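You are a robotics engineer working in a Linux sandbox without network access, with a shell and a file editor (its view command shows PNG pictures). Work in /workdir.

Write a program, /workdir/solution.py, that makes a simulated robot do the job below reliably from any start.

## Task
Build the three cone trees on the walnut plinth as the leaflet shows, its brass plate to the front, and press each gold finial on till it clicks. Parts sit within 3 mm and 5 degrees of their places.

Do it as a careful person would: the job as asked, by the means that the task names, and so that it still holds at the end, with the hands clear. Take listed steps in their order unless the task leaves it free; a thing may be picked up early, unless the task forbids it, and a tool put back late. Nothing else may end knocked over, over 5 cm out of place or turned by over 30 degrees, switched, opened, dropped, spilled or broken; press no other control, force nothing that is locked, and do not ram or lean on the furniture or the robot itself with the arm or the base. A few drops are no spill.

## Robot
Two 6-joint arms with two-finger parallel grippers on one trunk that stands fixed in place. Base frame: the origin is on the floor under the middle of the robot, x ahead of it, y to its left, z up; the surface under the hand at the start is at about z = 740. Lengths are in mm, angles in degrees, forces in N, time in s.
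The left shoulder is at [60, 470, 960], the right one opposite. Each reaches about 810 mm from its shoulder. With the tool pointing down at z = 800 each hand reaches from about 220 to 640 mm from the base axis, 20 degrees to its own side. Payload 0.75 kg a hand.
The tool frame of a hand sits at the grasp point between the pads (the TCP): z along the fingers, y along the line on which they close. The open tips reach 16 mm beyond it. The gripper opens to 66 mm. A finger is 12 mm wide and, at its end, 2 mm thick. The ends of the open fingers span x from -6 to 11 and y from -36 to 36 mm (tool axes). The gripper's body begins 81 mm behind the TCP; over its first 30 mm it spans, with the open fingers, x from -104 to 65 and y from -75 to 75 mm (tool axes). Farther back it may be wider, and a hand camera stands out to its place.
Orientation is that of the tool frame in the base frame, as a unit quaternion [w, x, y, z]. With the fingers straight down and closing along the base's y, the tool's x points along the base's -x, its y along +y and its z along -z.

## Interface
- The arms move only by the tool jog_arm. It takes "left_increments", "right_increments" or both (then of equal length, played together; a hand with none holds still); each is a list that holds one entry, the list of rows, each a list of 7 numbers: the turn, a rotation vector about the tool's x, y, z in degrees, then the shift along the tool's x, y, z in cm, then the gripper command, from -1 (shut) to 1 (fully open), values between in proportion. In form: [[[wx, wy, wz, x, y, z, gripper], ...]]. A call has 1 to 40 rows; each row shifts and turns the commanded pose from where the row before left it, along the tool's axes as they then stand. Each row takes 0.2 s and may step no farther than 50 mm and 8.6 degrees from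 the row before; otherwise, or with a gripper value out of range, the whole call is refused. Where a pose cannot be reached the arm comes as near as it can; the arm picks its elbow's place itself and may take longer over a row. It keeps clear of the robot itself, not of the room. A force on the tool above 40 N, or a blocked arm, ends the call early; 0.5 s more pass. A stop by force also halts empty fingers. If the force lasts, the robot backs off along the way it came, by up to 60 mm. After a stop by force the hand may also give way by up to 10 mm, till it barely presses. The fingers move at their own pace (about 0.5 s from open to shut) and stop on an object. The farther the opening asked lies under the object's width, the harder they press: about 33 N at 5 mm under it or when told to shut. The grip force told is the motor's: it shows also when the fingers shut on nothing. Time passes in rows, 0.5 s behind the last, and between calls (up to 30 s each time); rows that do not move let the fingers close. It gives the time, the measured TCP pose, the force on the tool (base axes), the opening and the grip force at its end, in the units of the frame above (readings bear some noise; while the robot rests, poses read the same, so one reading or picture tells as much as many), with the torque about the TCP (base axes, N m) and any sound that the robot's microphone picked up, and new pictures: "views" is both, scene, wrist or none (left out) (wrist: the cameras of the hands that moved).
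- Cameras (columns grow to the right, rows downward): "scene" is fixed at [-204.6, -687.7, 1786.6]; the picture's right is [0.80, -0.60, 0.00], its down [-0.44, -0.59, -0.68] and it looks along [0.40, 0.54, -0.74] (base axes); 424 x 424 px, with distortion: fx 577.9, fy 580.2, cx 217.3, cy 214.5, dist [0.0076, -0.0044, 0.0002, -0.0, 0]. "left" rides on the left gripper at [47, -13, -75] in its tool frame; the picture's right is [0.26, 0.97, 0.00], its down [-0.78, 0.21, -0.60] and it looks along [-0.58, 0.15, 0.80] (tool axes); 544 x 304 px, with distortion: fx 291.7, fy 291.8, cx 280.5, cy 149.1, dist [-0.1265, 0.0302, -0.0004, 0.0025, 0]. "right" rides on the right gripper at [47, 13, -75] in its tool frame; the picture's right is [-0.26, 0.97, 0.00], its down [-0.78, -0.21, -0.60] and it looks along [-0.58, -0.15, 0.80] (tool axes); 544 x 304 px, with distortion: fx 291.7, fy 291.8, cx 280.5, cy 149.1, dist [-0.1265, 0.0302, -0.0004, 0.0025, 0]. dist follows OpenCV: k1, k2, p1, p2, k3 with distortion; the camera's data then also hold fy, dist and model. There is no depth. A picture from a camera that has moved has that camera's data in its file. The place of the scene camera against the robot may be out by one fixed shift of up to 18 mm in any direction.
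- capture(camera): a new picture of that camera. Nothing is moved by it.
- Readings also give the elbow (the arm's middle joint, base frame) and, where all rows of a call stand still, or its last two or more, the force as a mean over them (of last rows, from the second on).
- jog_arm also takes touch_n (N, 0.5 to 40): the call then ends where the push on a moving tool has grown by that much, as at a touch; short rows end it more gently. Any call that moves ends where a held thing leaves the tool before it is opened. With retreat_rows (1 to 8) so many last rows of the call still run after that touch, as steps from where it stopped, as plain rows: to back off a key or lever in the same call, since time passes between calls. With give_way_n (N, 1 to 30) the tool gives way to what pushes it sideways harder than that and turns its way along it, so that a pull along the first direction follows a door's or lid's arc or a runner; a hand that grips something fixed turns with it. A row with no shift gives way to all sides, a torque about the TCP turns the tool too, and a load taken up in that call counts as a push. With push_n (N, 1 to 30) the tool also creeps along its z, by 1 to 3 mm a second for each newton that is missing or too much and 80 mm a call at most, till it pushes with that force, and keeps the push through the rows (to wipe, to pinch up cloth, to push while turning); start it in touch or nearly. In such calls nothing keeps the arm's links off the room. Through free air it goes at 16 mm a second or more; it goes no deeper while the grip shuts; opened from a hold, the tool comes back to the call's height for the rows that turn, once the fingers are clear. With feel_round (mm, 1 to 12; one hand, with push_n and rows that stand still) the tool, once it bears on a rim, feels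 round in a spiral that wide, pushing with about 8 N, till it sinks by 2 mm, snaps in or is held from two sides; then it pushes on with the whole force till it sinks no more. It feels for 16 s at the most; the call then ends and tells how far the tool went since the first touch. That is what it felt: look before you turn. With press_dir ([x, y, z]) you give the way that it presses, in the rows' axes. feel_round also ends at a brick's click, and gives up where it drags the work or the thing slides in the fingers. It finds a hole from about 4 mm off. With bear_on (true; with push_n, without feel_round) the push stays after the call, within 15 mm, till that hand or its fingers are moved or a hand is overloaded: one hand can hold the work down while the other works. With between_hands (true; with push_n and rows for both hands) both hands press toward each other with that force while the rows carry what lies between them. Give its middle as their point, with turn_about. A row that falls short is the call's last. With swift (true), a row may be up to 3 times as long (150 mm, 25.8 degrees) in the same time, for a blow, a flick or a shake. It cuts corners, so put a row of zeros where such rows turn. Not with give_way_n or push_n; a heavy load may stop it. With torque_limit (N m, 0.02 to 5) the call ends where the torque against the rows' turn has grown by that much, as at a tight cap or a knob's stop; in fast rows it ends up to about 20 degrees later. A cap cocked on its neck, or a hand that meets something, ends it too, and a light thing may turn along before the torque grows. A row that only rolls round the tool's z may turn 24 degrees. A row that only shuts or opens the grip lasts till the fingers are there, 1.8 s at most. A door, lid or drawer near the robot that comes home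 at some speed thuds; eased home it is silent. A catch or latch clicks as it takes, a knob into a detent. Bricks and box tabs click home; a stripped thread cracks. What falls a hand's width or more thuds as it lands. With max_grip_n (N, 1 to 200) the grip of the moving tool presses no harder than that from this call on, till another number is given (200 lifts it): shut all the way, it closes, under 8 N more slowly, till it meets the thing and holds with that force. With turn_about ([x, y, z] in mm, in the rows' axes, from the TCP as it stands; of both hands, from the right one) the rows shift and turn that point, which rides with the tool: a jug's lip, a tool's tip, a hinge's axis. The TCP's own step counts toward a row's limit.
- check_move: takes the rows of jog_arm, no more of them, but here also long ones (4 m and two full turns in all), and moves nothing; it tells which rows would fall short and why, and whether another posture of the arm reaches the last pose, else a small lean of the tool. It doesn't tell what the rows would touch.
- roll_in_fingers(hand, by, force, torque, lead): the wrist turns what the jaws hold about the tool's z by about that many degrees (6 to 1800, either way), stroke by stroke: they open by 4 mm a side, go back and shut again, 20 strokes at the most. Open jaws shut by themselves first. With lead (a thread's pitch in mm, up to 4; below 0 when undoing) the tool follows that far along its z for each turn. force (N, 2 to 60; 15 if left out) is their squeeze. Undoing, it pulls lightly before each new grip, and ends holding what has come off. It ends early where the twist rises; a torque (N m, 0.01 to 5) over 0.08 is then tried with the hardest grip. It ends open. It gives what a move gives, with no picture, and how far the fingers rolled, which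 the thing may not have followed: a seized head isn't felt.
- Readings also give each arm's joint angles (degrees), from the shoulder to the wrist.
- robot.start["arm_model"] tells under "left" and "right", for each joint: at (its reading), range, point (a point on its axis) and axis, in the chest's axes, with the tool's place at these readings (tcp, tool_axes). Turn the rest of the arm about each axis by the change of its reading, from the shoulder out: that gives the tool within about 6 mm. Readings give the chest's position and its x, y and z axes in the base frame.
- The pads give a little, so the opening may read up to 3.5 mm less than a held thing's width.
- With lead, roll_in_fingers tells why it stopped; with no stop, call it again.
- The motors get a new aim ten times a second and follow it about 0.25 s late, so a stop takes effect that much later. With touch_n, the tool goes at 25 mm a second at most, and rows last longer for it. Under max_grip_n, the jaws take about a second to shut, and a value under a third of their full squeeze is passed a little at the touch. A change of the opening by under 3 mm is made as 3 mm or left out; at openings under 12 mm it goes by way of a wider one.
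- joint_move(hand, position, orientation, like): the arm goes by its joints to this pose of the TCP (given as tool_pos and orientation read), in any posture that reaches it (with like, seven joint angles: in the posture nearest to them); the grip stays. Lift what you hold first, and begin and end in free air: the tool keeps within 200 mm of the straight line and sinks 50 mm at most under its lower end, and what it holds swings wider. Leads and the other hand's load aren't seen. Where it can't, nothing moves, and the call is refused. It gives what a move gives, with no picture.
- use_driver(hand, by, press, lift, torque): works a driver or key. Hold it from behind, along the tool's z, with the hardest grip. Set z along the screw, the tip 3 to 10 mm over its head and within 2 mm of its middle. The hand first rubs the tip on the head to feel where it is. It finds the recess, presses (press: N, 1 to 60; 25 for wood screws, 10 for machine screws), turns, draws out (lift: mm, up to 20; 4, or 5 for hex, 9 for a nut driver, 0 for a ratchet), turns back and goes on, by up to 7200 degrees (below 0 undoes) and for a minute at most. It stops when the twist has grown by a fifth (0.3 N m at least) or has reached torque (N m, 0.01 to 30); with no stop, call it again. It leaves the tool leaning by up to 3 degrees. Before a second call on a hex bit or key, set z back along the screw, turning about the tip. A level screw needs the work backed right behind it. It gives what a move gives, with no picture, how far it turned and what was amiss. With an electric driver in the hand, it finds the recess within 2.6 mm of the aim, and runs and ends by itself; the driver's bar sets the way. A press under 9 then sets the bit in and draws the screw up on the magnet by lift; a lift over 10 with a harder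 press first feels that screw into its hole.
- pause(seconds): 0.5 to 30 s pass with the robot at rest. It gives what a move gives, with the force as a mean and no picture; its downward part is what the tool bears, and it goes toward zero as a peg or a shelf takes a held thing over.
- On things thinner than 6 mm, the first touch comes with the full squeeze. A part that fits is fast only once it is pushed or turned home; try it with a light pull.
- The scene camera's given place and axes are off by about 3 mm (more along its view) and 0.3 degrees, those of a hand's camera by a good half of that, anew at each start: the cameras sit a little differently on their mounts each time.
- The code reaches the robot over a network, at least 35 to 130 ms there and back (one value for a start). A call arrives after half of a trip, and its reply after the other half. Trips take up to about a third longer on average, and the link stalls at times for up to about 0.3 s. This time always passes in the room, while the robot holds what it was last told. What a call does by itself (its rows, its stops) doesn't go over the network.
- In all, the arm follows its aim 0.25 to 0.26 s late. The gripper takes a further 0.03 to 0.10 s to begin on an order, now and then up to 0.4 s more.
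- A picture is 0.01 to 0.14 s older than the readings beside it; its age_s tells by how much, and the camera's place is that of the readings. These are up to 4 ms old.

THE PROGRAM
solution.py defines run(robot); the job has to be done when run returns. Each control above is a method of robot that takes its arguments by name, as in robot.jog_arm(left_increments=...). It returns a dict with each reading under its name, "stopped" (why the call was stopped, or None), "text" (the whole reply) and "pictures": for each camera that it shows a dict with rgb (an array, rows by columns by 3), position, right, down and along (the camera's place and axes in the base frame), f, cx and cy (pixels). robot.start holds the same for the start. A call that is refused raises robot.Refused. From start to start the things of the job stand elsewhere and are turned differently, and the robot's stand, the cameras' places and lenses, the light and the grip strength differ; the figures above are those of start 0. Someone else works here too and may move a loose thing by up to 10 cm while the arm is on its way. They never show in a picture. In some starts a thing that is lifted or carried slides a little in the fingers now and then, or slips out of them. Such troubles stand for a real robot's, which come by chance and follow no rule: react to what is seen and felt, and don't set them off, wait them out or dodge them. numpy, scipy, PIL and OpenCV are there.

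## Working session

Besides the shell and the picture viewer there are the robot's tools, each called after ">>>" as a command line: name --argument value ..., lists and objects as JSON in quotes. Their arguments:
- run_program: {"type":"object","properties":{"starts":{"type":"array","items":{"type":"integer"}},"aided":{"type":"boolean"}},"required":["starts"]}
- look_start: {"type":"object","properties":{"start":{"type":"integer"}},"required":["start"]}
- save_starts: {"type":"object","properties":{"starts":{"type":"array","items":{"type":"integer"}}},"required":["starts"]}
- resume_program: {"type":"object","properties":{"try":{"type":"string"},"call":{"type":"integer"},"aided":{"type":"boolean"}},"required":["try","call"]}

Start 0 reads:
t: 0.0
left_tool_pos: [365.2, 203.8, 1042.6]
left_orientation: [-0.004, 0.001, 1.0, 0.004]
left_force: [0.2, -0.5, 0.0]
left_torque: [0.01, -0.03, 0.0]
left_opening: 66.0
left_grasp_force: 0.1
left_joint angles: [41.1, 9.4, 0.0, 81.4, 0.0, 90.0, 41.0]
left_elbow: [141.1, 399.1, 1245.9]
right_tool_pos: [273.0, -99.2, 1076.9]
right_orientation: [-0.003, 0.0, 1.0, -0.005]
right_force: [0.2, 0.8, 0.3]
right_torque: [0.0, 0.04, -0.01]
right_opening: 66.0
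right_grasp_force: 0.0
right_joint angles: [60.1, 14.6, 0.0, 67.5, 0.0, 98.7, 60.1]
right_elbow: [126.1, -355.0, 1235.0]
chest position: [-0.1, 0.2, 959.9]
chest axes: [[1.0, 0.0, 0.0], [0.0, 1.0, 0.0], [0.0, 0.0, 1.0]]
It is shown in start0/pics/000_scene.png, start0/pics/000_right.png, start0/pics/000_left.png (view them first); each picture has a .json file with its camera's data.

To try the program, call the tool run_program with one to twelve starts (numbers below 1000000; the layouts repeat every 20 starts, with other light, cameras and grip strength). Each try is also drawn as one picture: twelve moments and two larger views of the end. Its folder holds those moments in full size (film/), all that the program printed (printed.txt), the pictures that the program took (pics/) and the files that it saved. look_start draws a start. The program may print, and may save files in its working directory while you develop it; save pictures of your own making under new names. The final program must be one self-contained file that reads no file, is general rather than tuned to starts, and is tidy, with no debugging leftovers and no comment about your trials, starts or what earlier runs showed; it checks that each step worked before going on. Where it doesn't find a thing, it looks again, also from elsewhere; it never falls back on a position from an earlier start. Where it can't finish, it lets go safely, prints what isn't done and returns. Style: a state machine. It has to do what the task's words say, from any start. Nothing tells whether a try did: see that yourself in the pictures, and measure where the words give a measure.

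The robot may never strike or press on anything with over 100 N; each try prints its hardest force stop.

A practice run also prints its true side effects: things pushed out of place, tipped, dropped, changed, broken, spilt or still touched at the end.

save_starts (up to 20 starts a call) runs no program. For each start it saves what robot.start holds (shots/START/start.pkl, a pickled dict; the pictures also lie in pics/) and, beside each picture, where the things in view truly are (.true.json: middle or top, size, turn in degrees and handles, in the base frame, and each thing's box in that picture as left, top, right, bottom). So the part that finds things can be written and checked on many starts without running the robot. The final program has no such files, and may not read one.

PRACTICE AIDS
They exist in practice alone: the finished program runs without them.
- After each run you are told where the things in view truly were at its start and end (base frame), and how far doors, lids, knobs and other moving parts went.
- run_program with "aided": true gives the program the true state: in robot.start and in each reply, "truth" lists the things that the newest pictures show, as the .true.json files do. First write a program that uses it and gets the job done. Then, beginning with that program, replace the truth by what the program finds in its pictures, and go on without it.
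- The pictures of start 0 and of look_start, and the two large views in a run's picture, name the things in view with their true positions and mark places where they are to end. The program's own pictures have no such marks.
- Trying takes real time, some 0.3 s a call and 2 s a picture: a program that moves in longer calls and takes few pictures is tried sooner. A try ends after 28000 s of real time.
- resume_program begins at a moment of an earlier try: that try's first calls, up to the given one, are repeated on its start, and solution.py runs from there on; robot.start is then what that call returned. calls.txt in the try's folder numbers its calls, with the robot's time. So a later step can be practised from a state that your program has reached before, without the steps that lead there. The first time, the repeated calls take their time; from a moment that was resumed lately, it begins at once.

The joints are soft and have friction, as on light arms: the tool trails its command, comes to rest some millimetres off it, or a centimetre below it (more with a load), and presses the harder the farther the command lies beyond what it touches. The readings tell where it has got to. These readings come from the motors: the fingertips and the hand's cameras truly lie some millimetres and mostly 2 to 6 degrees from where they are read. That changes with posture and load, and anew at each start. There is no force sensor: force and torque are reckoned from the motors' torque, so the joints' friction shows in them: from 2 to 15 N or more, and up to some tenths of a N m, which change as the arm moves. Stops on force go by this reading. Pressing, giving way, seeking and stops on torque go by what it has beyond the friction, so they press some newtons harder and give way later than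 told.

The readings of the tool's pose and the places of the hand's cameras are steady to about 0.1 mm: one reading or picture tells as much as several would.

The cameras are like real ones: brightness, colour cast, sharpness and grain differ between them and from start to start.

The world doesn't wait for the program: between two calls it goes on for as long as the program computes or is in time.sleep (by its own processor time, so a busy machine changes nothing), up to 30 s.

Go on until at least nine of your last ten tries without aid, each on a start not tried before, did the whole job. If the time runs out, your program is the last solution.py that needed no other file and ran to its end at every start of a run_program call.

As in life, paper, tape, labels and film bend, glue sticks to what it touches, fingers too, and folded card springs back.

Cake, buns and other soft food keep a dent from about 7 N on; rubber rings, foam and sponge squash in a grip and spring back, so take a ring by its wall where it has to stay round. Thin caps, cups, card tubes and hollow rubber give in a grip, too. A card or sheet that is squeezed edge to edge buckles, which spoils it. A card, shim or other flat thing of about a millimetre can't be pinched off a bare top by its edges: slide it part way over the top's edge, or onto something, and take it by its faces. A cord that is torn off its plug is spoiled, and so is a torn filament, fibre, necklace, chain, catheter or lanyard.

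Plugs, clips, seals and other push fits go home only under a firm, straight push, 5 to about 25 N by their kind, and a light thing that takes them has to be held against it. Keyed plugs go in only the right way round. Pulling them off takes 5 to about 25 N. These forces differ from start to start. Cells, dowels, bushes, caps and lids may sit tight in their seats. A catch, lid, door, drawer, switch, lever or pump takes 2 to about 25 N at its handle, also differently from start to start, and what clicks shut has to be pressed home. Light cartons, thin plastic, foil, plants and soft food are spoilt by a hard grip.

```bash
cd /workdir; ls -laR . | head -50; cat start0/pics/*.json; nproc; free -g; python3 -V; python3 -c "import cv2, scipy, numpy; print(cv2.__version__, scipy.__version__, numpy.__version__)"
```

```text
.:
total 16
drwxr-xr-x  4 agent agent 4096 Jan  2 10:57 .
drwxr-xr-x 22 root  root  4096 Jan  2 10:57 ..
drwxr-xr-x  2 agent agent 4096 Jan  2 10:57 pics
drwxr-xr-x  3 agent agent 4096 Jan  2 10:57 start0

./pics:
total 8
drwxr-xr-x 2 agent agent 4096 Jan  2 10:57 .
drwxr-xr-x 4 agent agent 4096 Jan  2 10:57 ..

./start0:
total 12
drwxr-xr-x 3 agent agent 4096 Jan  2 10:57 .
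drwxr-xr-x 4 agent agent 4096 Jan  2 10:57 ..
drwxr-xr-x 2 agent agent 4096 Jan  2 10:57 pics

./start0/pics:
total 772
drwxr-xr-x 2 agent agent   4096 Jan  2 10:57 .
drwxr-xr-x 3 agent agent   4096 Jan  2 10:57 ..
-rw-r--r-- 1 agent agent    275 Jan  1  1970 000_left.json
-rw-r--r-- 1 agent agent 222383 Jan  1  1970 000_left.png
-rw-r--r-- 1 agent agent    276 Jan  1  1970 000_right.json
-rw-r--r-- 1 agent agent 280977 Jan  1  1970 000_right.png
-rw-r--r-- 1 agent agent    271 Jan  1  1970 000_scene.json
-rw-r--r-- 1 agent agent 259284 Jan  1  1970 000_scene.png
{"position": [319.6, 190.6, 1116.9], "right": [-0.2541, 0.9671, 0.0114], "down": [0.7811, 0.1984, 0.5921], "along": [0.5704, 0.1594, -0.8058], "f": 291.7, "cx": 280.5, "cy": 149.1, "fy": 291.8, "dist": [-0.1265, 0.0302, -0.0004, 0.0025, 0], "model": "radial", "age_s": 0.044}{"position": [226.9, -84.9, 1151.8], "right": [0.2562, 0.9665, -0.0124], "down": [0.7794, -0.199, 0.5941], "along": [0.5717, -0.1618, -0.8043], "f": 291.7, "cx": 280.5, "cy": 149.1, "fy": 291.8, "dist": [-0.1265, 0.0302, -0.0004, 0.0025, 0], "model": "radial", "age_s": 0.035}{"position": [-204.6, -687.7, 1786.6], "right": [0.8018, -0.5976, 0.0], "down": [-0.4403, -0.5909, -0.676], "along": [0.404, 0.542, -0.7369], "f": 577.9, "cx": 217.3, "cy": 214.5, "fy": 580.2, "dist": [0.0076, -0.0044, 0.0002, -0.0, 0], "model": "radial", "age_s": 0.079}2
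               total        used        free      shared  buff/cache   available
Mem:               3           0           3           0           0           3
Swap:              0           0           0
Python 3.13.15
4.12.0 1.16.1 2.3.5
```

View /workdir/start0/pics/000_scene.png

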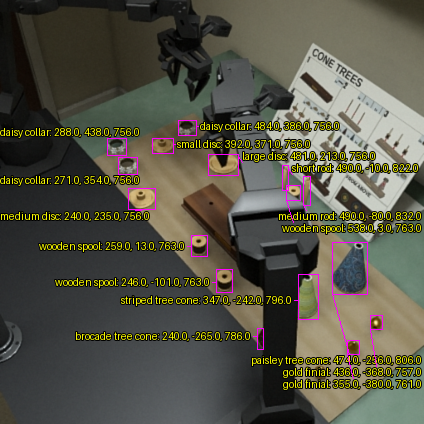

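View /workdir/start0/pics/000_right.png

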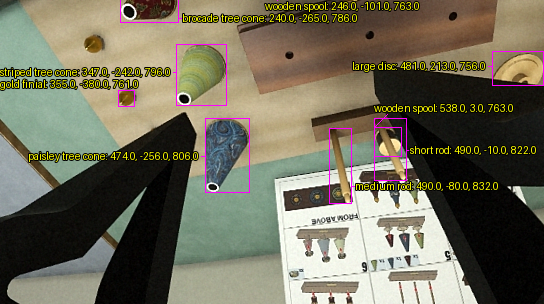

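View /workdir/start0/pics/000_left.png

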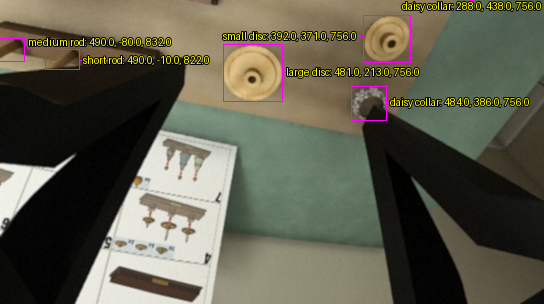

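>>> save_starts --starts '[0,1,2,3,4,5,6,7,8,9,10,11,12,13,14,15,16,17,18,19]'

```text
shots/0: start.pkl, pics/000_scene.true.json, pics/000_right.true.json, pics/000_left.true.json
shots/1: start.pkl, pics/000_scene.true.json, pics/000_right.true.json, pics/000_left.true.json
shots/2: start.pkl, pics/000_scene.true.json, pics/000_right.true.json, pics/000_left.true.json
shots/3: start.pkl, pics/000_scene.true.json, pics/000_right.true.json, pics/000_left.true.json
shots/4: start.pkl, pics/000_scene.true.json, pics/000_right.true.json, pics/000_left.true.json
shots/5: start.pkl, pics/000_scene.true.json, pics/000_right.true.json, pics/000_left.true.json
shots/6: start.pkl, pics/000_scene.true.json, pics/000_right.true.json, pics/000_left.true.json
shots/7: start.pkl, pics/000_scene.true.json, pics/000_right.true.json, pics/000_left.true.json
shots/8: start.pkl, pics/000_scene.true.json, pics/000_right.true.json, pics/000_left.true.json
shots/9: start.pkl, pics/000_scene.true.json, pics/000_right.true.json, pics/000_left.true.json
shots/10: start.pkl, pics/000_scene.true.json, pics/000_right.true.json, pics/000_left.true.json
shots/11: start.pkl, pics/000_scene.true.json, pics/000_right.true.json, pics/000_left.true.json
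shots/12: start.pkl, pics/000_scene.true.json, pics/000_right.true.json, pics/000_left.true.json
shots/13: start.pkl, pics/000_scene.true.json, pics/000_right.true.json, pics/000_left.true.json
shots/14: start.pkl, pics/000_scene.true.json, pics/000_right.true.json, pics/000_left.true.json
shots/15: start.pkl, pics/000_scene.true.json, pics/000_right.true.json, pics/000_left.true.json
shots/16: start.pkl, pics/000_scene.true.json, pics/000_right.true.json, pics/000_left.true.json
shots/17: start.pkl, pics/000_scene.true.json, pics/000_right.true.json, pics/000_left.true.json
shots/18: start.pkl, pics/000_scene.true.json, pics/000_right.true.json, pics/000_left.true.json
shots/19: start.pkl, pics/000_scene.true.json, pics/000_right.true.json, pics/000_left.true.json
```

>>> look_start --start 1

```text
t: 0.0
left_tool_pos: [345.4, 75.8, 1016.6]
left_orientation: [-0.005, 0.0, 1.0, 0.005]
left_force: [-0.9, -0.1, 0.1]
left_torque: [-0.01, -0.04, -0.03]
left_opening: 65.9
left_grasp_force: 0.0
left_joint angles: [54.0, 27.2, 0.0, 59.5, 0.2, 94.1, 54.0]
left_elbow: [172.1, 316.0, 1200.0]
right_tool_pos: [337.6, -246.6, 1066.0]
right_orientation: [-0.005, 0.0, 1.0, -0.003]
right_force: [-0.2, -0.4, -0.2]
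right_torque: [0.02, 0.0, 0.0]
right_opening: 65.9
right_grasp_force: 0.2
right_joint angles: [38.8, -0.1, 0.0, 89.1, 0.1, 91.7, 38.7]
right_elbow: [106.0, -432.8, 1260.1]
chest position: [-0.0, 0.1, 960.2]
chest axes: [[1.0, -0.0004, 0.0], [0.0004, 1.0, 0.0], [0.0, 0.0, 1.0]]
pictures: runs/002_start1/pics/000_scene.png, runs/002_start1/pics/000_right.png, runs/002_start1/pics/000_left.png
```

```bash
cd /workdir; ls shots/0/pics; for c in scene right left; do cat shots/0/pics/000_$c.true.json; echo; done; python3 -c "
import pickle
s=pickle.load(open('shots/0/start.pkl','rb'))
for k,v in s.items():
    if k=='pictures':
        for c,p in v.items(): print(c,{kk:(vv if kk!='rgb' else vv.shape) for kk,vv in p.items()})
    else: print(k,repr(v))
"
```

```text
000_left.json
000_left.png
000_left.true.json
000_right.json
000_right.png
000_right.true.json
000_scene.json
000_scene.png
000_scene.true.json
{"time_s": 0.0, "things": [{"name": "medium rod", "centre": [490.0, -80.0, 832.0], "size": [10.0, 10.0, 172.0], "yaw": -90.0, "tilt": 0, "foot_top_z": [746.0, 917.0], "box": [303, 176, 310, 205]}, {"name": "wooden spool", "centre": [259.0, 13.0, 763.0], "size": [34.0, 34.0, 34.0], "yaw": -100.0, "tilt": 0, "foot_top_z": [746.0, 780.0], "box": [191, 235, 207, 256]}, {"name": "medium disc", "centre": [240.0, 235.0, 756.0], "size": [69.0, 69.0, 20.0], "yaw": -90.0, "tilt": 0, "foot_top_z": [746.0, 766.0], "box": [128, 188, 155, 209]}, {"name": "striped tree cone", "centre": [347.0, -242.0, 796.0], "size": [65.0, 65.0, 100.0], "yaw": -167.0, "tilt": 0, "foot_top_z": [746.0, 846.0], "box": [298, 274, 318, 319]}, {"name": "daisy collar", "centre": [484.0, 386.0, 756.0], "size": [53.0, 53.0, 20.0], "yaw": -136.0, "tilt": 0, "foot_top_z": [746.0, 766.0], "box": [178, 120, 196, 135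]}, {"name": "wooden spool", "centre": [538.0, 3.0, 763.0], "size": [34.0, 34.0, 34.0], "yaw": 129.0, "tilt": 0, "foot_top_z": [746.0, 780.0], "box": [286, 185, 300, 200]}, {"name": "large disc", "centre": [481.0, 213.0, 756.0], "size": [79.0, 79.0, 20.0], "yaw": -5.0, "tilt": 0, "foot_top_z": [746.0, 766.0], "box": [208, 154, 238, 175]}, {"name": "paisley tree cone", "centre": [474.0, -256.0, 806.0], "size": [75.0, 75.0, 120.0], "yaw": -156.0, "tilt": 0, "foot_top_z": [746.0, 866.0], "box": [332, 242, 367, 294]}, {"name": "daisy collar", "centre": [271.0, 354.0, 756.0], "size": [53.0, 53.0, 20.0], "yaw": -15.0, "tilt": 0, "foot_top_z": [746.0, 766.0], "box": [118, 157, 137, 174]}, {"name": "short rod", "centre": [490.0, -10.0, 822.0], "size": [10.0, 10.0, 152.0], "yaw": -90.0, "tilt": 0, "foot_top_z": [746.0, 897.0], "box": [282, 165, 288, 190]}, {"name": "wooden spool", "centre": [246.0, -101.0, 763.0], "size": [34.0, 34.0, 34.0], "yaw": 162.0, "tilt": 0, "foot_top_z": [746.0, 780.0], "box": [216, 269, 232, 292]}, {"name": "small disc", "centre": [392.0, 371.0, 756.0], "size": [59.0, 59.0, 20.0], "yaw": 144.0, "tilt": 0, "foot_top_z": [746.0, 766.0], "box": [152, 138, 173, 153]}, {"name": "brocade tree cone", "centre": [240.0, -265.0, 786.0], "size": [55.0, 55.0, 80.0], "yaw": 50.0, "tilt": 0, "foot_top_z": [746.0, 826.0], "box": [257, 328, 263, 349]}, {"name": "daisy collar", "centre": [288.0, 438.0, 756.0], "size": [53.0, 53.0, 20.0], "yaw": -47.0, "tilt": 0, "foot_top_z": [746.0, 766.0], "box": [107, 138, 126, 155]}, {"name": "gold finial", "centre": [436.0, -368.0, 757.0], "size": [23.0, 22.0, 30.0], "yaw": 123.0, "tilt": 90, "foot_top_z": [746.0, 768.0], "box": [370, 315, 382, 329]}, {"name": "gold finial", "centre": [355.0, -380.0, 761.0], "size": [23.0, 22.0, 30.0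], "yaw": -90.0, "tilt": 0, "foot_top_z": [746.0, 776.0], "box": [347, 340, 359, 354]}]}
{"time_s": 0.0, "things": [{"name": "medium rod", "centre": [490.0, -80.0, 832.0], "size": [10.0, 10.0, 172.0], "yaw": -90.0, "tilt": 0, "foot_top_z": [746.0, 917.0], "box": [329, 128, 351, 203]}, {"name": "wooden spool", "centre": [259.0, 13.0, 763.0], "size": [34.0, 34.0, 34.0], "yaw": -100.0, "tilt": 0, "foot_top_z": [746.0, 780.0]}, {"name": "medium disc", "centre": [240.0, 235.0, 756.0], "size": [69.0, 69.0, 20.0], "yaw": -90.0, "tilt": 0, "foot_top_z": [746.0, 766.0]}, {"name": "striped tree cone", "centre": [347.0, -242.0, 796.0], "size": [65.0, 65.0, 100.0], "yaw": -167.0, "tilt": 0, "foot_top_z": [746.0, 846.0], "box": [176, 44, 226, 105]}, {"name": "daisy collar", "centre": [484.0, 386.0, 756.0], "size": [53.0, 53.0, 20.0], "yaw": -136.0, "tilt": 0, "foot_top_z": [746.0, 766.0]}, {"name": "wooden spool", "centre": [538.0, 3.0, 763.0], "size": [34.0, 34.0, 34.0], "yaw": 129.0, "tilt": 0, "foot_top_z": [746.0, 780.0], "box": [374, 127, 401, 156]}, {"name": "large disc", "centre": [481.0, 213.0, 756.0], "size": [79.0, 79.0, 20.0], "yaw": -5.0, "tilt": 0, "foot_top_z": [746.0, 766.0], "box": [492, 51, 543, 85]}, {"name": "paisley tree cone", "centre": [474.0, -256.0, 806.0], "size": [75.0, 75.0, 120.0], "yaw": -156.0, "tilt": 0, "foot_top_z": [746.0, 866.0], "box": [205, 118, 249, 192]}, {"name": "daisy collar", "centre": [271.0, 354.0, 756.0], "size": [53.0, 53.0, 20.0], "yaw": -15.0, "tilt": 0, "foot_top_z": [746.0, 766.0]}, {"name": "short rod", "centre": [490.0, -10.0, 822.0], "size": [10.0, 10.0, 152.0], "yaw": -90.0, "tilt": 0, "foot_top_z": [746.0, 897.0], "box": [374, 118, 406, 180]}, {"name": "wooden spool", "centre": [246.0, -101.0, 763.0], "size": [34.0, 34.0, 34.0],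 "yaw": 162.0, "tilt": 0, "foot_top_z": [746.0, 780.0], "box": [265, -27, 289, -20]}, {"name": "small disc", "centre": [392.0, 371.0, 756.0], "size": [59.0, 59.0, 20.0], "yaw": 144.0, "tilt": 0, "foot_top_z": [746.0, 766.0]}, {"name": "brocade tree cone", "centre": [240.0, -265.0, 786.0], "size": [55.0, 55.0, 80.0], "yaw": 50.0, "tilt": 0, "foot_top_z": [746.0, 826.0], "box": [120, -24, 178, 22]}, {"name": "daisy collar", "centre": [288.0, 438.0, 756.0], "size": [53.0, 53.0, 20.0], "yaw": -47.0, "tilt": 0, "foot_top_z": [746.0, 766.0]}, {"name": "gold finial", "centre": [436.0, -368.0, 757.0], "size": [23.0, 22.0, 30.0], "yaw": 123.0, "tilt": 90, "foot_top_z": [746.0, 768.0]}, {"name": "gold finial", "centre": [355.0, -380.0, 761.0], "size": [23.0, 22.0, 30.0], "yaw": -90.0, "tilt": 0, "foot_top_z": [746.0, 776.0], "box": [118, 90, 134, 106]}]}
{"time_s": 0.0, "things": [{"name": "medium rod", "centre": [490.0, -80.0, 832.0], "size": [10.0, 10.0, 172.0], "yaw": -90.0, "tilt": 0, "foot_top_z": [746.0, 917.0], "box": [-5, 38, 24, 61]}, {"name": "wooden spool", "centre": [259.0, 13.0, 763.0], "size": [34.0, 34.0, 34.0], "yaw": -100.0, "tilt": 0, "foot_top_z": [746.0, 780.0]}, {"name": "medium disc", "centre": [240.0, 235.0, 756.0], "size": [69.0, 69.0, 20.0], "yaw": -90.0, "tilt": 0, "foot_top_z": [746.0, 766.0]}, {"name": "striped tree cone", "centre": [347.0, -242.0, 796.0], "size": [65.0, 65.0, 100.0], "yaw": -167.0, "tilt": 0, "foot_top_z": [746.0, 846.0]}, {"name": "daisy collar", "centre": [484.0, 386.0, 756.0], "size": [53.0, 53.0, 20.0], "yaw": -136.0, "tilt": 0, "foot_top_z": [746.0, 766.0], "box": [351, 86, 386, 120]}, {"name": "wooden spool", "centre": [538.0, 3.0, 763.0], "size": [34.0, 34.0, 34.0], "yaw": 129.0, "tilt": 0, "foot_top_z": [746.0, 780.0]}, {"name":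 "large disc", "centre": [481.0, 213.0, 756.0], "size": [79.0, 79.0, 20.0], "yaw": -5.0, "tilt": 0, "foot_top_z": [746.0, 766.0], "box": [223, 44, 282, 101]}, {"name": "paisley tree cone", "centre": [474.0, -256.0, 806.0], "size": [75.0, 75.0, 120.0], "yaw": -156.0, "tilt": 0, "foot_top_z": [746.0, 866.0]}, {"name": "daisy collar", "centre": [271.0, 354.0, 756.0], "size": [53.0, 53.0, 20.0], "yaw": -15.0, "tilt": 0, "foot_top_z": [746.0, 766.0]}, {"name": "short rod", "centre": [490.0, -10.0, 822.0], "size": [10.0, 10.0, 152.0], "yaw": -90.0, "tilt": 0, "foot_top_z": [746.0, 897.0], "box": [45, 49, 79, 69]}, {"name": "wooden spool", "centre": [246.0, -101.0, 763.0], "size": [34.0, 34.0, 34.0], "yaw": 162.0, "tilt": 0, "foot_top_z": [746.0, 780.0]}, {"name": "small disc", "centre": [392.0, 371.0, 756.0], "size": [59.0, 59.0, 20.0], "yaw": 144.0, "tilt": 0, "foot_top_z": [746.0, 766.0], "box": [363, 15, 410, 62]}, {"name": "brocade tree cone", "centre": [240.0, -265.0, 786.0], "size": [55.0, 55.0, 80.0], "yaw": 50.0, "tilt": 0, "foot_top_z": [746.0, 826.0]}, {"name": "daisy collar", "centre": [288.0, 438.0, 756.0], "size": [53.0, 53.0, 20.0], "yaw": -47.0, "tilt": 0, "foot_top_z": [746.0, 766.0], "box": [452, -21, 494, -3]}, {"name": "gold finial", "centre": [436.0, -368.0, 757.0], "size": [23.0, 22.0, 30.0], "yaw": 123.0, "tilt": 90, "foot_top_z": [746.0, 768.0]}, {"name": "gold finial", "centre": [355.0, -380.0, 761.0], "size": [23.0, 22.0, 30.0], "yaw": -90.0, "tilt": 0, "foot_top_z": [746.0, 776.0]}]}
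stopped None
text 't: 0.0\nleft_tool_pos: [365.2, 203.8, 1042.6]\nleft_orientation: [-0.004, 0.001, 1.0, 0.004]\nleft_force: [0.2, -0.5, 0.0]\nleft_torque: [0.01, -0.03, 0.0]\nleft_opening: 66.0\nleft_grasp_force: 0.1\nleft_joint angles: [41.1, 9.4, 0.0, 81.4, 0.0, 90.0, 41.0]\nleft_elbow: [141.1, 399.1, 1245.9]\nright_tool_pos: [273.0, -99.2, 1076.9]\nright_orientation: [-0.003, 0.0, 1.0, -0.005]\nright_force: [0.2, 0.8, 0.3]\nright_torque: [0.0, 0.04, -0.01]\nright_opening: 66.0\nright_grasp_force: 0.0\nright_joint angles: [60.1, 14.6, 0.0, 67.5, 0.0, 98.7, 60.1]\nright_elbow: [126.1, -355.0, 1235.0]\nchest position: [-0.1, 0.2, 959.9]\nchest axes: [[1.0, 0.0, 0.0], [0.0, 1.0, 0.0], [0.0, 0.0, 1.0]]'
t 0.0
left_tool_pos [365.2, 203.8, 1042.6]
left_orientation [-0.004, 0.001, 1.0, 0.004]
left_force [0.2, -0.5, 0.0]
left_torque [0.01, -0.03, 0.0]
left_opening 66.0
left_grasp_force 0.1
left_joint angles [41.1, 9.4, 0.0, 81.4, 0.0, 90.0, 41.0]
left_elbow [141.1, 399.1, 1245.9]
right_tool_pos [273.0, -99.2, 1076.9]
right_orientation [-0.003, 0.0, 1.0, -0.005]
right_force [0.2, 0.8, 0.3]
right_torque [0.0, 0.04, -0.01]
right_opening 66.0
right_grasp_force 0.0
right_joint angles [60.1, 14.6, 0.0, 67.5, 0.0, 98.7, 60.1]
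right_elbow [126.1, -355.0, 1235.0]
chest position [-0.1, 0.2, 959.9]
chest axes [[1.0, 0.0, 0.0], [0.0, 1.0, 0.0], [0.0, 0.0, 1.0]]
scene {'position': array([-204.6, -687.7, 1786.6]), 'right': array([ 0.8018, -0.5976,  0.    ]), 'down': array([-0.4403, -0.5909, -0.676 ]), 'along': array([ 0.404 ,  0.542 , -0.7369]), 'f': 577.9, 'cx': 217.3, 'cy': 214.5, 'fy': 580.2, 'dist': array([ 0.0076, -0.0044,  0.0002, -0.    ,  0.    ]), 'model': 'radial', 'age_s': 0.079, 'rgb': (424, 424, 3)}
right {'position': array([ 226.9,  -84.9, 1151.8]), 'right': array([ 0.2562,  0.9665, -0.0124]), 'down': array([ 0.7794, -0.199 ,  0.5941]), 'along': array([ 0.5717, -0.1618, -0.8043]), 'f': 291.7, 'cx': 280.5, 'cy': 149.1, 'fy': 291.8, 'dist': array([-0.1265,  0.0302, -0.0004,  0.0025,  0.    ]), 'model': 'radial', 'age_s': 0.035, 'rgb': (304, 544, 3)}
left {'position': array([ 319.6,  190.6, 1116.9]), 'right': array([-0.2541,  0.9671,  0.0114]), 'down': array([0.7811, 0.1984, 0.5921]), 'along': array([ 0.5704,  0.1594, -0.8058]), 'f': 291.7, 'cx': 280.5, 'cy': 149.1, 'fy': 291.8, 'dist': array([-0.1265,  0.0302, -0.0004,  0.0025,  0.    ]), 'model': 'radial', 'age_s': 0.044, 'rgb': (304, 544, 3)}
arm_model {'left': {'at': [41.11, 9.37, 0.0, 81.37, -0.04, 90.03, 40.98], 'range': [[-175.0, 175.0], [-104.0, 70.0], [0.0, 0.0], [2.0, 178.0], [-175.0, 175.0], [-105.0, 126.0], [-175.0, 175.0]], 'point': [[60.0, 470.0, -48.0], [60.0, 470.0, 0.0], [60.0, 470.0, 0.0], [141.1, 399.2, 286.3], [291.8, 267.7, 283.7], [367.1, 202.0, 282.4], [366.1, 203.0, 177.7]], 'axis': [[0.0, 0.0, -1.0], [0.6575, 0.7534, 0.0], [0.0, 0.0, 0.0], [0.6575, 0.7534, 0.0], [-0.7534, 0.6575, 0.0129], [0.6575, 0.7534, 0.0007], [0.0096, -0.0093, 0.9999]], 'slides': [False, False, False, False, False, False, False], 'tcp': [365.2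, 203.9, 82.7], 'tool_axes': [[-1.0, 0.0015, 0.0088], [0.0016, 1.0, 0.0093], [-0.0088, 0.0093, -0.9999]]}, 'right': {'at': [60.12, 14.59, 0.0, 67.52, 0.05, 98.66, 60.1], 'range': [[-175.0, 175.0], [-104.0, 70.0], [0.0, 0.0], [2.0, 178.0], [-175.0, 175.0], [-105.0, 126.0], [-175.0, 175.0]], 'point': [[60.0, -470.0, -48.1], [60.0, -470.0, 0.0], [60.0, -470.0, 0.0], [126.3, -354.5, 275.3], [225.0, -182.7, 302.8], [274.4, -96.9, 316.5], [273.6, -98.0, 211.8]], 'axis': [[0.0, 0.0, 1.0], [-0.8671, 0.4981, 0.0], [0.0, 0.0, 0.0], [-0.8671, 0.4981, 0.0], [0.4934, 0.8589, 0.1374], [-0.8672, 0.498, 0.0008], [-0.0074, -0.0112, -0.9999]], 'slides': [False, False, False, False, False, False, False], 'tcp': [273.0, -99.1, 116.8], 'tool_axes': [[-1.0, 0.0003, 0.0066], [0.0002, 0.9999, -0.0112], [-0.0066, -0.0112, -0.9999]]}}
```

View /workdir/runs/002_start1/pics/000_scene.png

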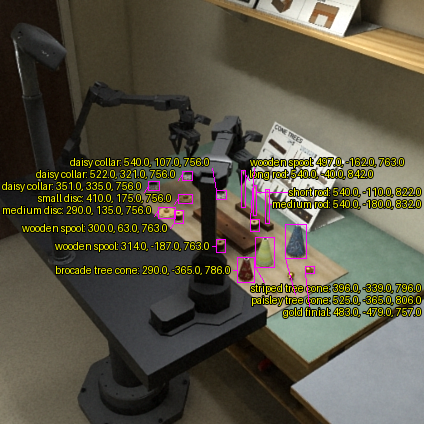

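```bash
cd /workdir; mkdir -p tmp; cat > tools_m.py <<'E'
import pickle, json, numpy as np, cv2
def load(i): return pickle.load(open(f'/workdir/shots/{i}/start.pkl','rb'))
def truth(i): return json.load(open(f'/workdir/shots/{i}/pics/000_scene.true.json'))['things']
def sheet(ims, cols, path, scale=1.0):
    ims=[cv2.resize(i,None,fx=scale,fy=scale,interpolation=cv2.INTER_CUBIC) for i in ims]
    h=max(i.shape[0] for i in ims); w=max(i.shape[1] for i in ims)
    rows=(len(ims)+cols-1)//cols
    o=np.zeros((rows*h,cols*w,3),np.uint8)
    for k,i in enumerate(ims):
        o[k//cols*h:k//cols*h+i.shape[0],k%cols*w:k%cols*w+i.shape[1]]=i
    cv2.imwrite(path,o[:,:,::-1])
E
python3 -c "
from tools_m import *
for i in range(20):
    s=load(i); p=s['pictures']['scene']
    print(i,p['rgb'].shape,p['position'],p['f'],[ (c,s['pictures'][c]['rgb'].shape,s['pictures'][c]['f']) for c in ('left','right')], s['left_tool_pos'],s['right_tool_pos'])
for i in range(20):
    print(i,'; '.join(f\"{t['name'].replace(' tree','').replace('wooden ','').replace('daisy ','').replace('gold ','')} {t['centre'][0]:.0f},{t['centre'][1]:.0f}\"+(f\" T{t['tilt']}\" if t['tilt'] else '') for t in sorted(truth(i),key=lambda t:t['name'].split()[-1])), min(t['foot_top_z'][0] for t in truth(i)))
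sheet([load(i)['pictures']['scene']['rgb'] for i in range(12)],4,'tmp/a.png',1.1)
"
```

```text
0 (424, 424, 3) [-204.6 -687.7 1786.6] 577.9 [('left', (304, 544, 3), 291.7), ('right', (304, 544, 3), 291.7)] [365.2, 203.8, 1042.6] [273.0, -99.2, 1076.9]
1 (424, 424, 3) [ -714.3 -1539.8  2027.8] 577.9 [('left', (304, 544, 3), 291.7), ('right', (304, 544, 3), 291.7)] [345.4, 75.8, 1016.6] [337.6, -246.6, 1066.0]
2 (424, 424, 3) [ 305.6  751.2 1378.6] 449.3 [('left', (304, 544, 3), 291.7), ('right', (304, 544, 3), 291.7)] [343.4, 86.2, 986.5] [304.1, -182.4, 1072.1]
3 (424, 424, 3) [ -69.  -886.2 2185.7] 577.9 [('left', (304, 544, 3), 291.7), ('right', (304, 544, 3), 291.7)] [326.7, 137.7, 1044.9] [324.8, -141.5, 1006.2]
4 (424, 424, 3) [ 187.9 -458.7 1631.9] 379.7 [('left', (304, 544, 3), 291.7), ('right', (304, 544, 3), 291.7)] [317.7, 156.0, 1043.1] [337.3, -108.0, 990.8]
5 (424, 424, 3) [   8.4  103.7 1754.4] 401.4 [('left', (304, 544, 3), 291.7), ('right', (304, 544, 3), 291.7)] [417.8, 241.3, 997.4] [338.9, -102.1, 1017.9]
6 (424, 424, 3) [  98.3 -700.9 1898.4] 544.7 [('left', (304, 544, 3), 291.7), ('right', (304, 544, 3), 291.7)] [339.5, 102.9, 1047.4] [318.7, -155.1, 1049.8]
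7 (424, 424, 3) [-206.2 -752.1 2232.6] 577.9 [('left', (304, 544, 3), 291.7), ('right', (304, 544, 3), 291.7)] [350.4, 228.6, 986.8] [282.4, -66.3, 1051.4]
8 (424, 424, 3) [ -64.4  806.9 1842.3] 577.9 [('left', (304, 544, 3), 291.7), ('right', (304, 544, 3), 291.7)] [261.6, 126.2, 1092.7] [323.9, -143.7, 994.7]
9 (424, 424, 3) [-367.1 -871.3 2034.3] 577.9 [('left', (304, 544, 3), 291.7), ('right', (304, 544, 3), 291.7)] [312.4, 168.0, 1072.0] [281.8, -71.0, 1086.4]
10 (424, 424, 3) [  -4.  1065.8 1514.4] 577.9 [('left', (304, 544, 3), 291.7), ('right', (304, 544, 3), 291.7)] [262.9, 122.4, 1077.9] [335.3, -114.3, 1016.8]
11 (424, 424, 3) [-194.2 -438.9 1371.6] 402.2 [('left', (304, 544, 3), 291.7), ('right', (304, 544, 3), 291.7)] [304.7, 181.3, 1093.7] [351.6, -39.7, 999.7]
12 (424, 424, 3) [ 107.8  789.1 1358.2] 454.2 [('left', (304, 544, 3), 291.7), ('right', (304, 544, 3), 291.7)] [326.4, 137.3, 1028.0] [310.8, -170.2, 1070.0]
13 (424, 424, 3) [ 168.1  847.7 1389.3] 421.7 [('left', (304, 544, 3), 291.7), ('right', (304, 544, 3), 291.7)] [261.9, 125.6, 1090.5] [327.4, -134.0, 1010.5]
14 (424, 424, 3) [ 107.7   63.9 1794. ] 400.1 [('left', (304, 544, 3), 291.7), ('right', (304, 544, 3), 291.7)] [331.4, 125.8, 1047.9] [305.5, -180.5, 1091.3]
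15 (424, 424, 3) [  96.7  774.4 1416. ] 428.9 [('left', (304, 544, 3), 291.7), ('right', (304, 544, 3), 291.7)] [324.8, 141.9, 1047.2] [339.5, -99.3, 1019.9]
16 (424, 424, 3) [  130.4 -1003.3  1594.4] 577.9 [('left', (304, 544, 3), 291.7), ('right', (304, 544, 3), 291.7)] [325.7, 139.4, 1025.5] [329.9, -130.0, 1020.8]
17 (424, 424, 3) [ -262.2 -1239.9  1836.3] 577.9 [('left', (304, 544, 3), 291.7), ('right', (304, 544, 3), 291.7)] [317.3, 158.4, 1077.6] [321.5, -147.6, 1036.0]
18 (424, 424, 3) [ 168.8 -759.4 1488.5] 450.6 [('left', (304, 544, 3), 291.7), ('right', (304, 544, 3), 291.7)] [351.6, 45.2, 1022.4] [335.9, -249.0, 1084.0]
19 (424, 424, 3) [ 138.7 -720.2 1438.4] 434.4 [('left', (304, 544, 3), 291.7), ('right', (304, 544, 3), 291.7)] [338.6, 103.4, 1033.5] [343.3, -239.2, 1093.6]
0 collar 484,386; collar 271,354; collar 288,438; striped cone 347,-242; paisley cone 474,-256; brocade cone 240,-265; medium disc 240,235; large disc 481,213; small disc 392,371; finial 436,-368 T90; finial 355,-380; medium rod 490,-80; short rod 490,-10; spool 259,13; spool 538,3; spool 246,-101 746.0
1 collar 522,321; collar 351,335; collar 540,107; striped cone 396,-339; paisley cone 525,-365; brocade cone 290,-365; medium disc 290,135; large disc 547,199; small disc 410,175; finial 483,-479 T90; medium rod 540,-180; long rod 540,-40; short rod 540,-110; spool 300,63; spool 497,-162; spool 314,-187 746.0
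2 collar 511,363; collar 417,343; collar 330,322; striped cone 405,-315; paisley cone 525,-315; brocade cone 290,-315; medium disc 290,185; large disc 538,167; small disc 571,276; finial 476,-415 T90; medium rod 540,-130; long rod 540,10; short rod 540,-60; spool 295,52; spool 302,-169; spool 312,-35 746.0
3 collar 555,360; collar 466,390; collar 369,333; striped cone 455,-265; paisley cone 578,-285; brocade cone 364,-281; medium disc 340,235; large disc 606,250; small disc 473,267; finial 545,-380; medium rod 590,-80; long rod 590,60; short rod 590,-10; spool 598,172; spool 373,168; spool 504,193 746.0
4 collar 513,451; collar 422,427; collar 305,410; striped cone 405,-215; paisley cone 543,-242; brocade cone 290,-215; medium disc 290,285; large disc 567,291; small disc 406,326; finial 495,-330; medium rod 540,-30; long rod 540,110; short rod 540,40; spool 298,120; spool 280,70; spool 301,-122 746.0
5 collar 523,427; collar 372,473; collar 265,412; striped cone 355,-215; paisley cone 485,-243; brocade cone 268,-223; medium disc 240,285; large disc 480,309; small disc 371,324; finial 445,-330; medium rod 490,-30; long rod 490,110; short rod 490,40; spool 462,-107; spool 468,190; spool 248,-41 746.0
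6 collar 473,381; collar 393,419; collar 305,360; striped cone 405,-265; paisley cone 525,-265; brocade cone 290,-265; medium disc 290,235; large disc 555,226; small disc 443,215; finial 495,-380; medium rod 540,-80; long rod 540,60; short rod 540,-10; spool 280,90; spool 523,-137; spool 505,-56 746.0
7 collar 378,545 T12; collar 494,434; collar 255,460; striped cone 355,-165; paisley cone 475,-165; brocade cone 265,-161; medium disc 270,322; large disc 502,327; small disc 377,365; finial 432,-293 T90; medium rod 490,20; long rod 490,160; short rod 490,90; spool 557,168 T14; spool 554,96 T17; spool 437,59 738.0
8 collar 459,401; collar 311,324; collar 359,446 T12; striped cone 359,-245; paisley cone 475,-265; brocade cone 259,-252; medium disc 240,235; large disc 519,250; small disc 356,209; finial 355,-363 T90; finial 265,-380; medium rod 490,-80; long rod 490,60; short rod 490,-10; spool 448,13; spool 508,-146 738.0
9 collar 554,523; collar 374,436; collar 451,527; striped cone 385,-176; paisley cone 525,-165; brocade cone 290,-165; medium disc 290,335; large disc 512,408; small disc 399,349; finial 495,-280; medium rod 540,20; long rod 540,160; short rod 540,90; spool 317,225; spool 544,247; spool 301,-76 746.0
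10 collar 520,377; collar 431,434; collar 305,410; striped cone 405,-215; paisley cone 525,-215; brocade cone 290,-215; medium disc 290,285; large disc 499,282; small disc 391,330; finial 495,-330; medium rod 540,-30; long rod 540,110; short rod 540,40; spool 497,22; spool 301,165; spool 569,-113 746.0
11 collar 455,435; collar 471,545 T12; collar 254,494; striped cone 355,-165; paisley cone 457,-152; brocade cone 240,-165; medium disc 240,335; large disc 470,335; small disc 352,379; finial 444,-266 T90; medium rod 490,20; long rod 490,160; short rod 490,90; spool 451,185; spool 443,-14; spool 264,27 738.0
12 collar 472,365; collar 368,428; collar 267,398; striped cone 355,-265; paisley cone 475,-265; brocade cone 240,-265; medium disc 270,209; large disc 508,269; small disc 378,206; finial 432,-371 T90; medium rod 490,-80; long rod 490,60; short rod 490,-10; spool 230,90; spool 446,-37; spool 274,-41 746.0
13 collar 518,409; collar 419,442; collar 316,486; striped cone 363,-228; paisley cone 475,-215; brocade cone 240,-215; medium disc 240,285; large disc 470,285; small disc 334,339; finial 432,-340 T90; medium rod 490,-30; long rod 490,110; short rod 490,40; spool 329,248; spool 439,109; spool 265,74 746.0
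14 collar 499,374; collar 362,423; collar 267,401; striped cone 355,-265; paisley cone 463,-256; brocade cone 240,-265; medium disc 240,235; large disc 521,257; small disc 359,219; finial 355,-380; medium rod 490,-80; long rod 490,60; short rod 490,-10; spool 230,90; spool 440,-43; spool 260,161 746.0
15 collar 540,365; collar 433,477; collar 337,456; striped cone 406,-226; paisley cone 537,-238; brocade cone 290,-215; medium disc 290,285; large disc 523,258; small disc 414,315; finial 495,-330; medium rod 540,-30; long rod 540,110; short rod 540,40; spool 323,129; spool 280,70; spool 316,-69 746.0
16 collar 493,486; collar 378,373; collar 339,477; striped cone 367,-199; paisley cone 475,-215; brocade cone 277,-216; medium disc 240,285; large disc 472,330; small disc 340,275; finial 440,-347 T90; medium rod 490,-30; long rod 490,110; short rod 490,40; spool 251,212; spool 261,102; spool 230,0 746.0
17 collar 305,310; collar 277,431; collar 366,222; striped cone 353,-285; paisley cone 480,-291; brocade cone 240,-265; medium disc 266,207; large disc 472,214; small disc 459,445 T11; finial 445,-380; medium rod 490,-80; long rod 490,60; short rod 490,-10; spool 258,80; spool 460,103; spool 251,-115 738.0
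18 collar 512,317; collar 422,292; collar 328,283; striped cone 390,-354; paisley cone 538,-356; brocade cone 290,-365; medium disc 290,135; large disc 535,174; small disc 379,178; finial 495,-480; medium rod 540,-180; long rod 540,-40; short rod 540,-110; spool 298,-12; spool 306,-213; spool 280,-150 746.0
19 collar 545,331; collar 422,355; collar 313,370; striped cone 405,-315; paisley cone 525,-315; brocade cone 290,-315; medium disc 290,185; large disc 540,195; small disc 393,253; finial 481,-417 T90; medium rod 540,-130; long rod 540,10; short rod 540,-60; spool 537,109; spool 280,-30; spool 313,-140 746.0
```

View /workdir/tmp/a.png

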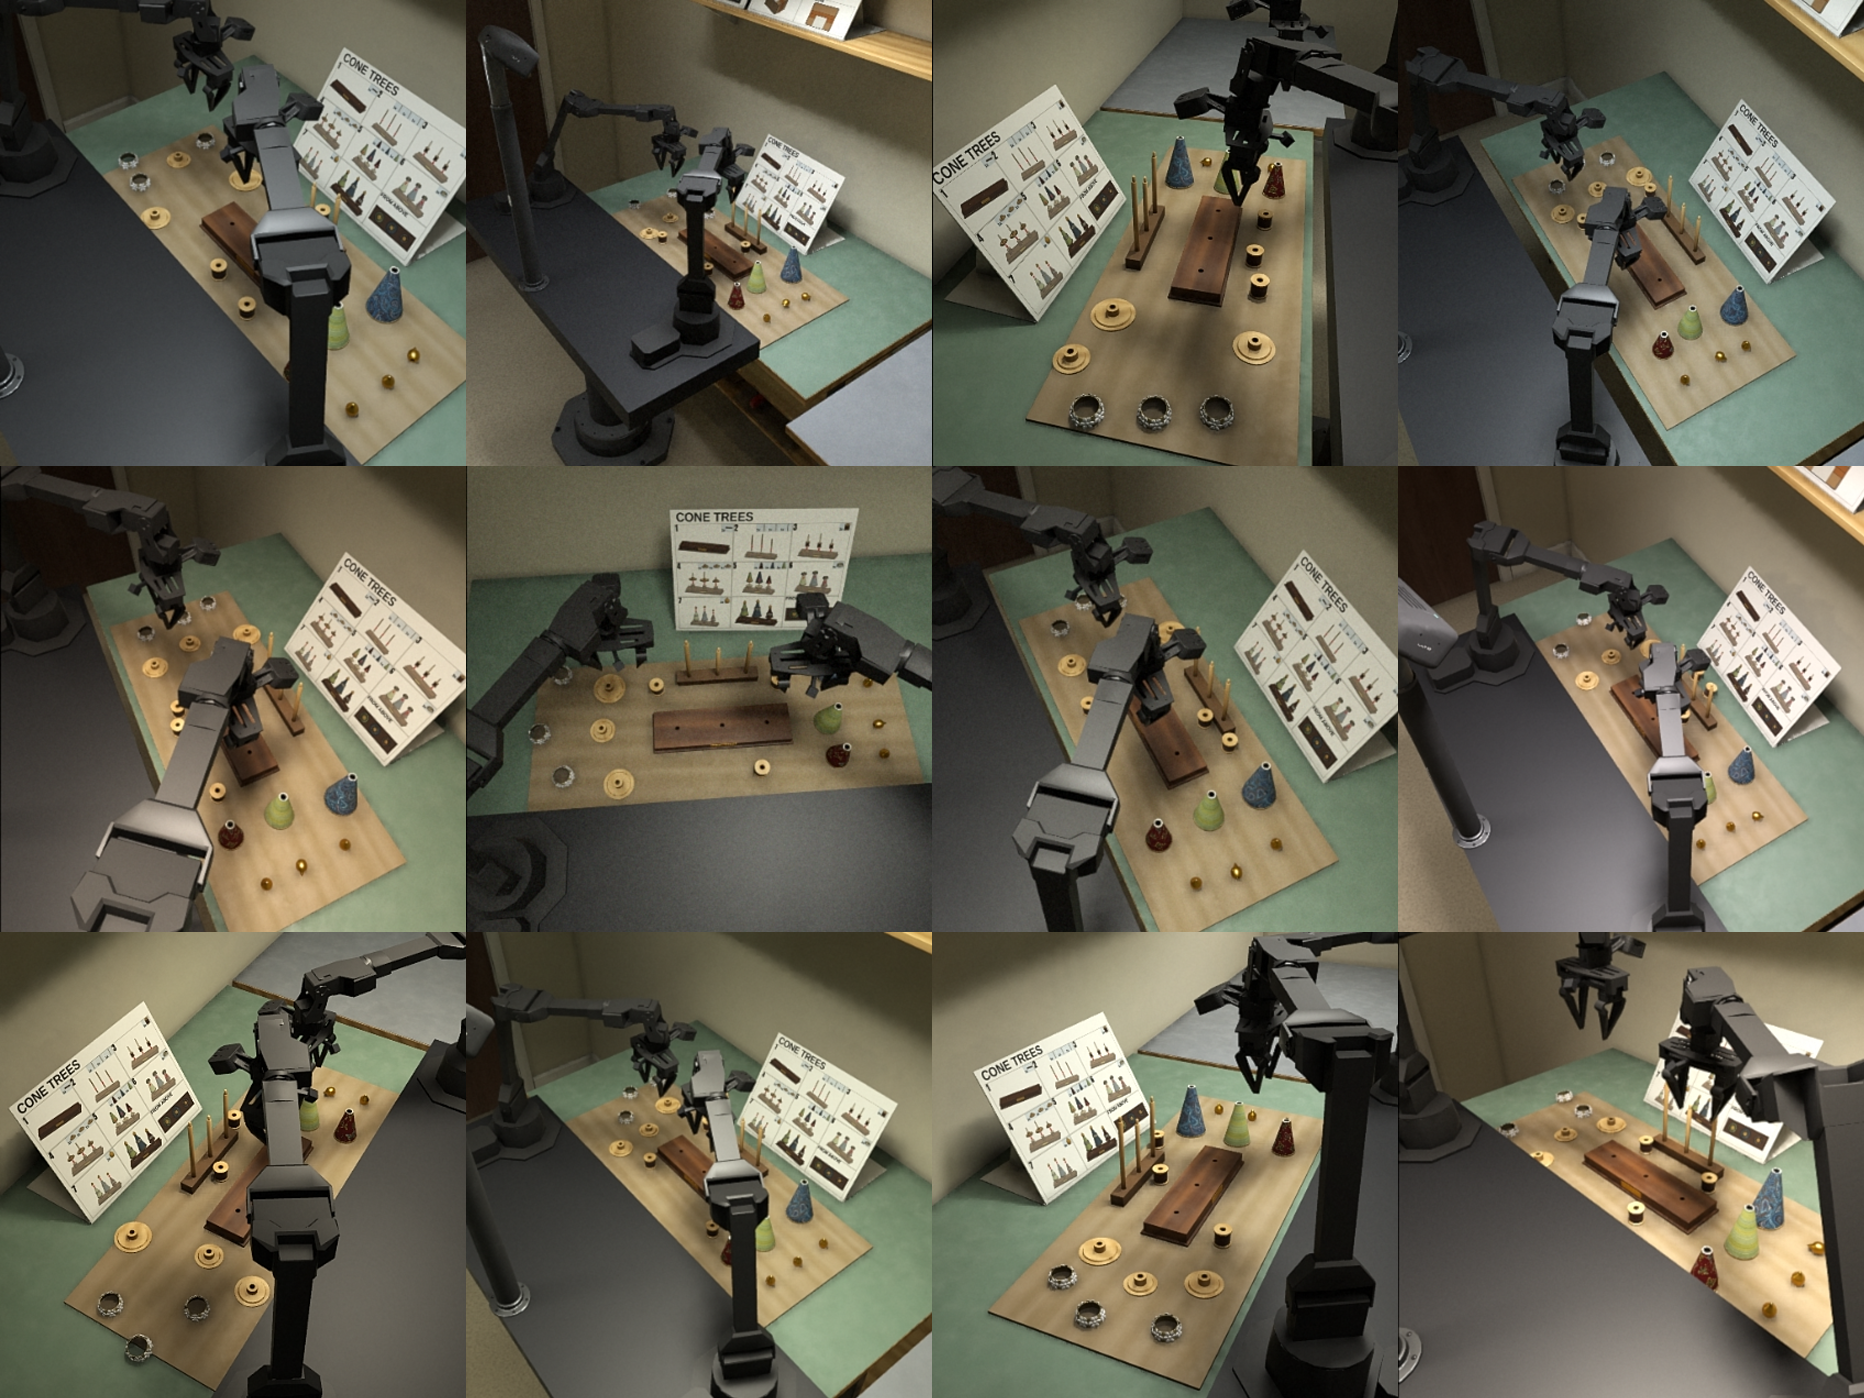

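```bash
cd /workdir; python3 -c "
from tools_m import *
sheet([load(i)['pictures'][c]['rgb'] for i in (1,2,3,5,8,11) for c in ('left','right')],3,'tmp/a.png',1.15)
im=load(5)['pictures']['scene']['rgb'][30:160,175:365]
im2=load(2)['pictures']['scene']['rgb'][70:300,0:190]
sheet([im,im2],2,'tmp/b.png',4.5)
"
```

```text
(no output)
```

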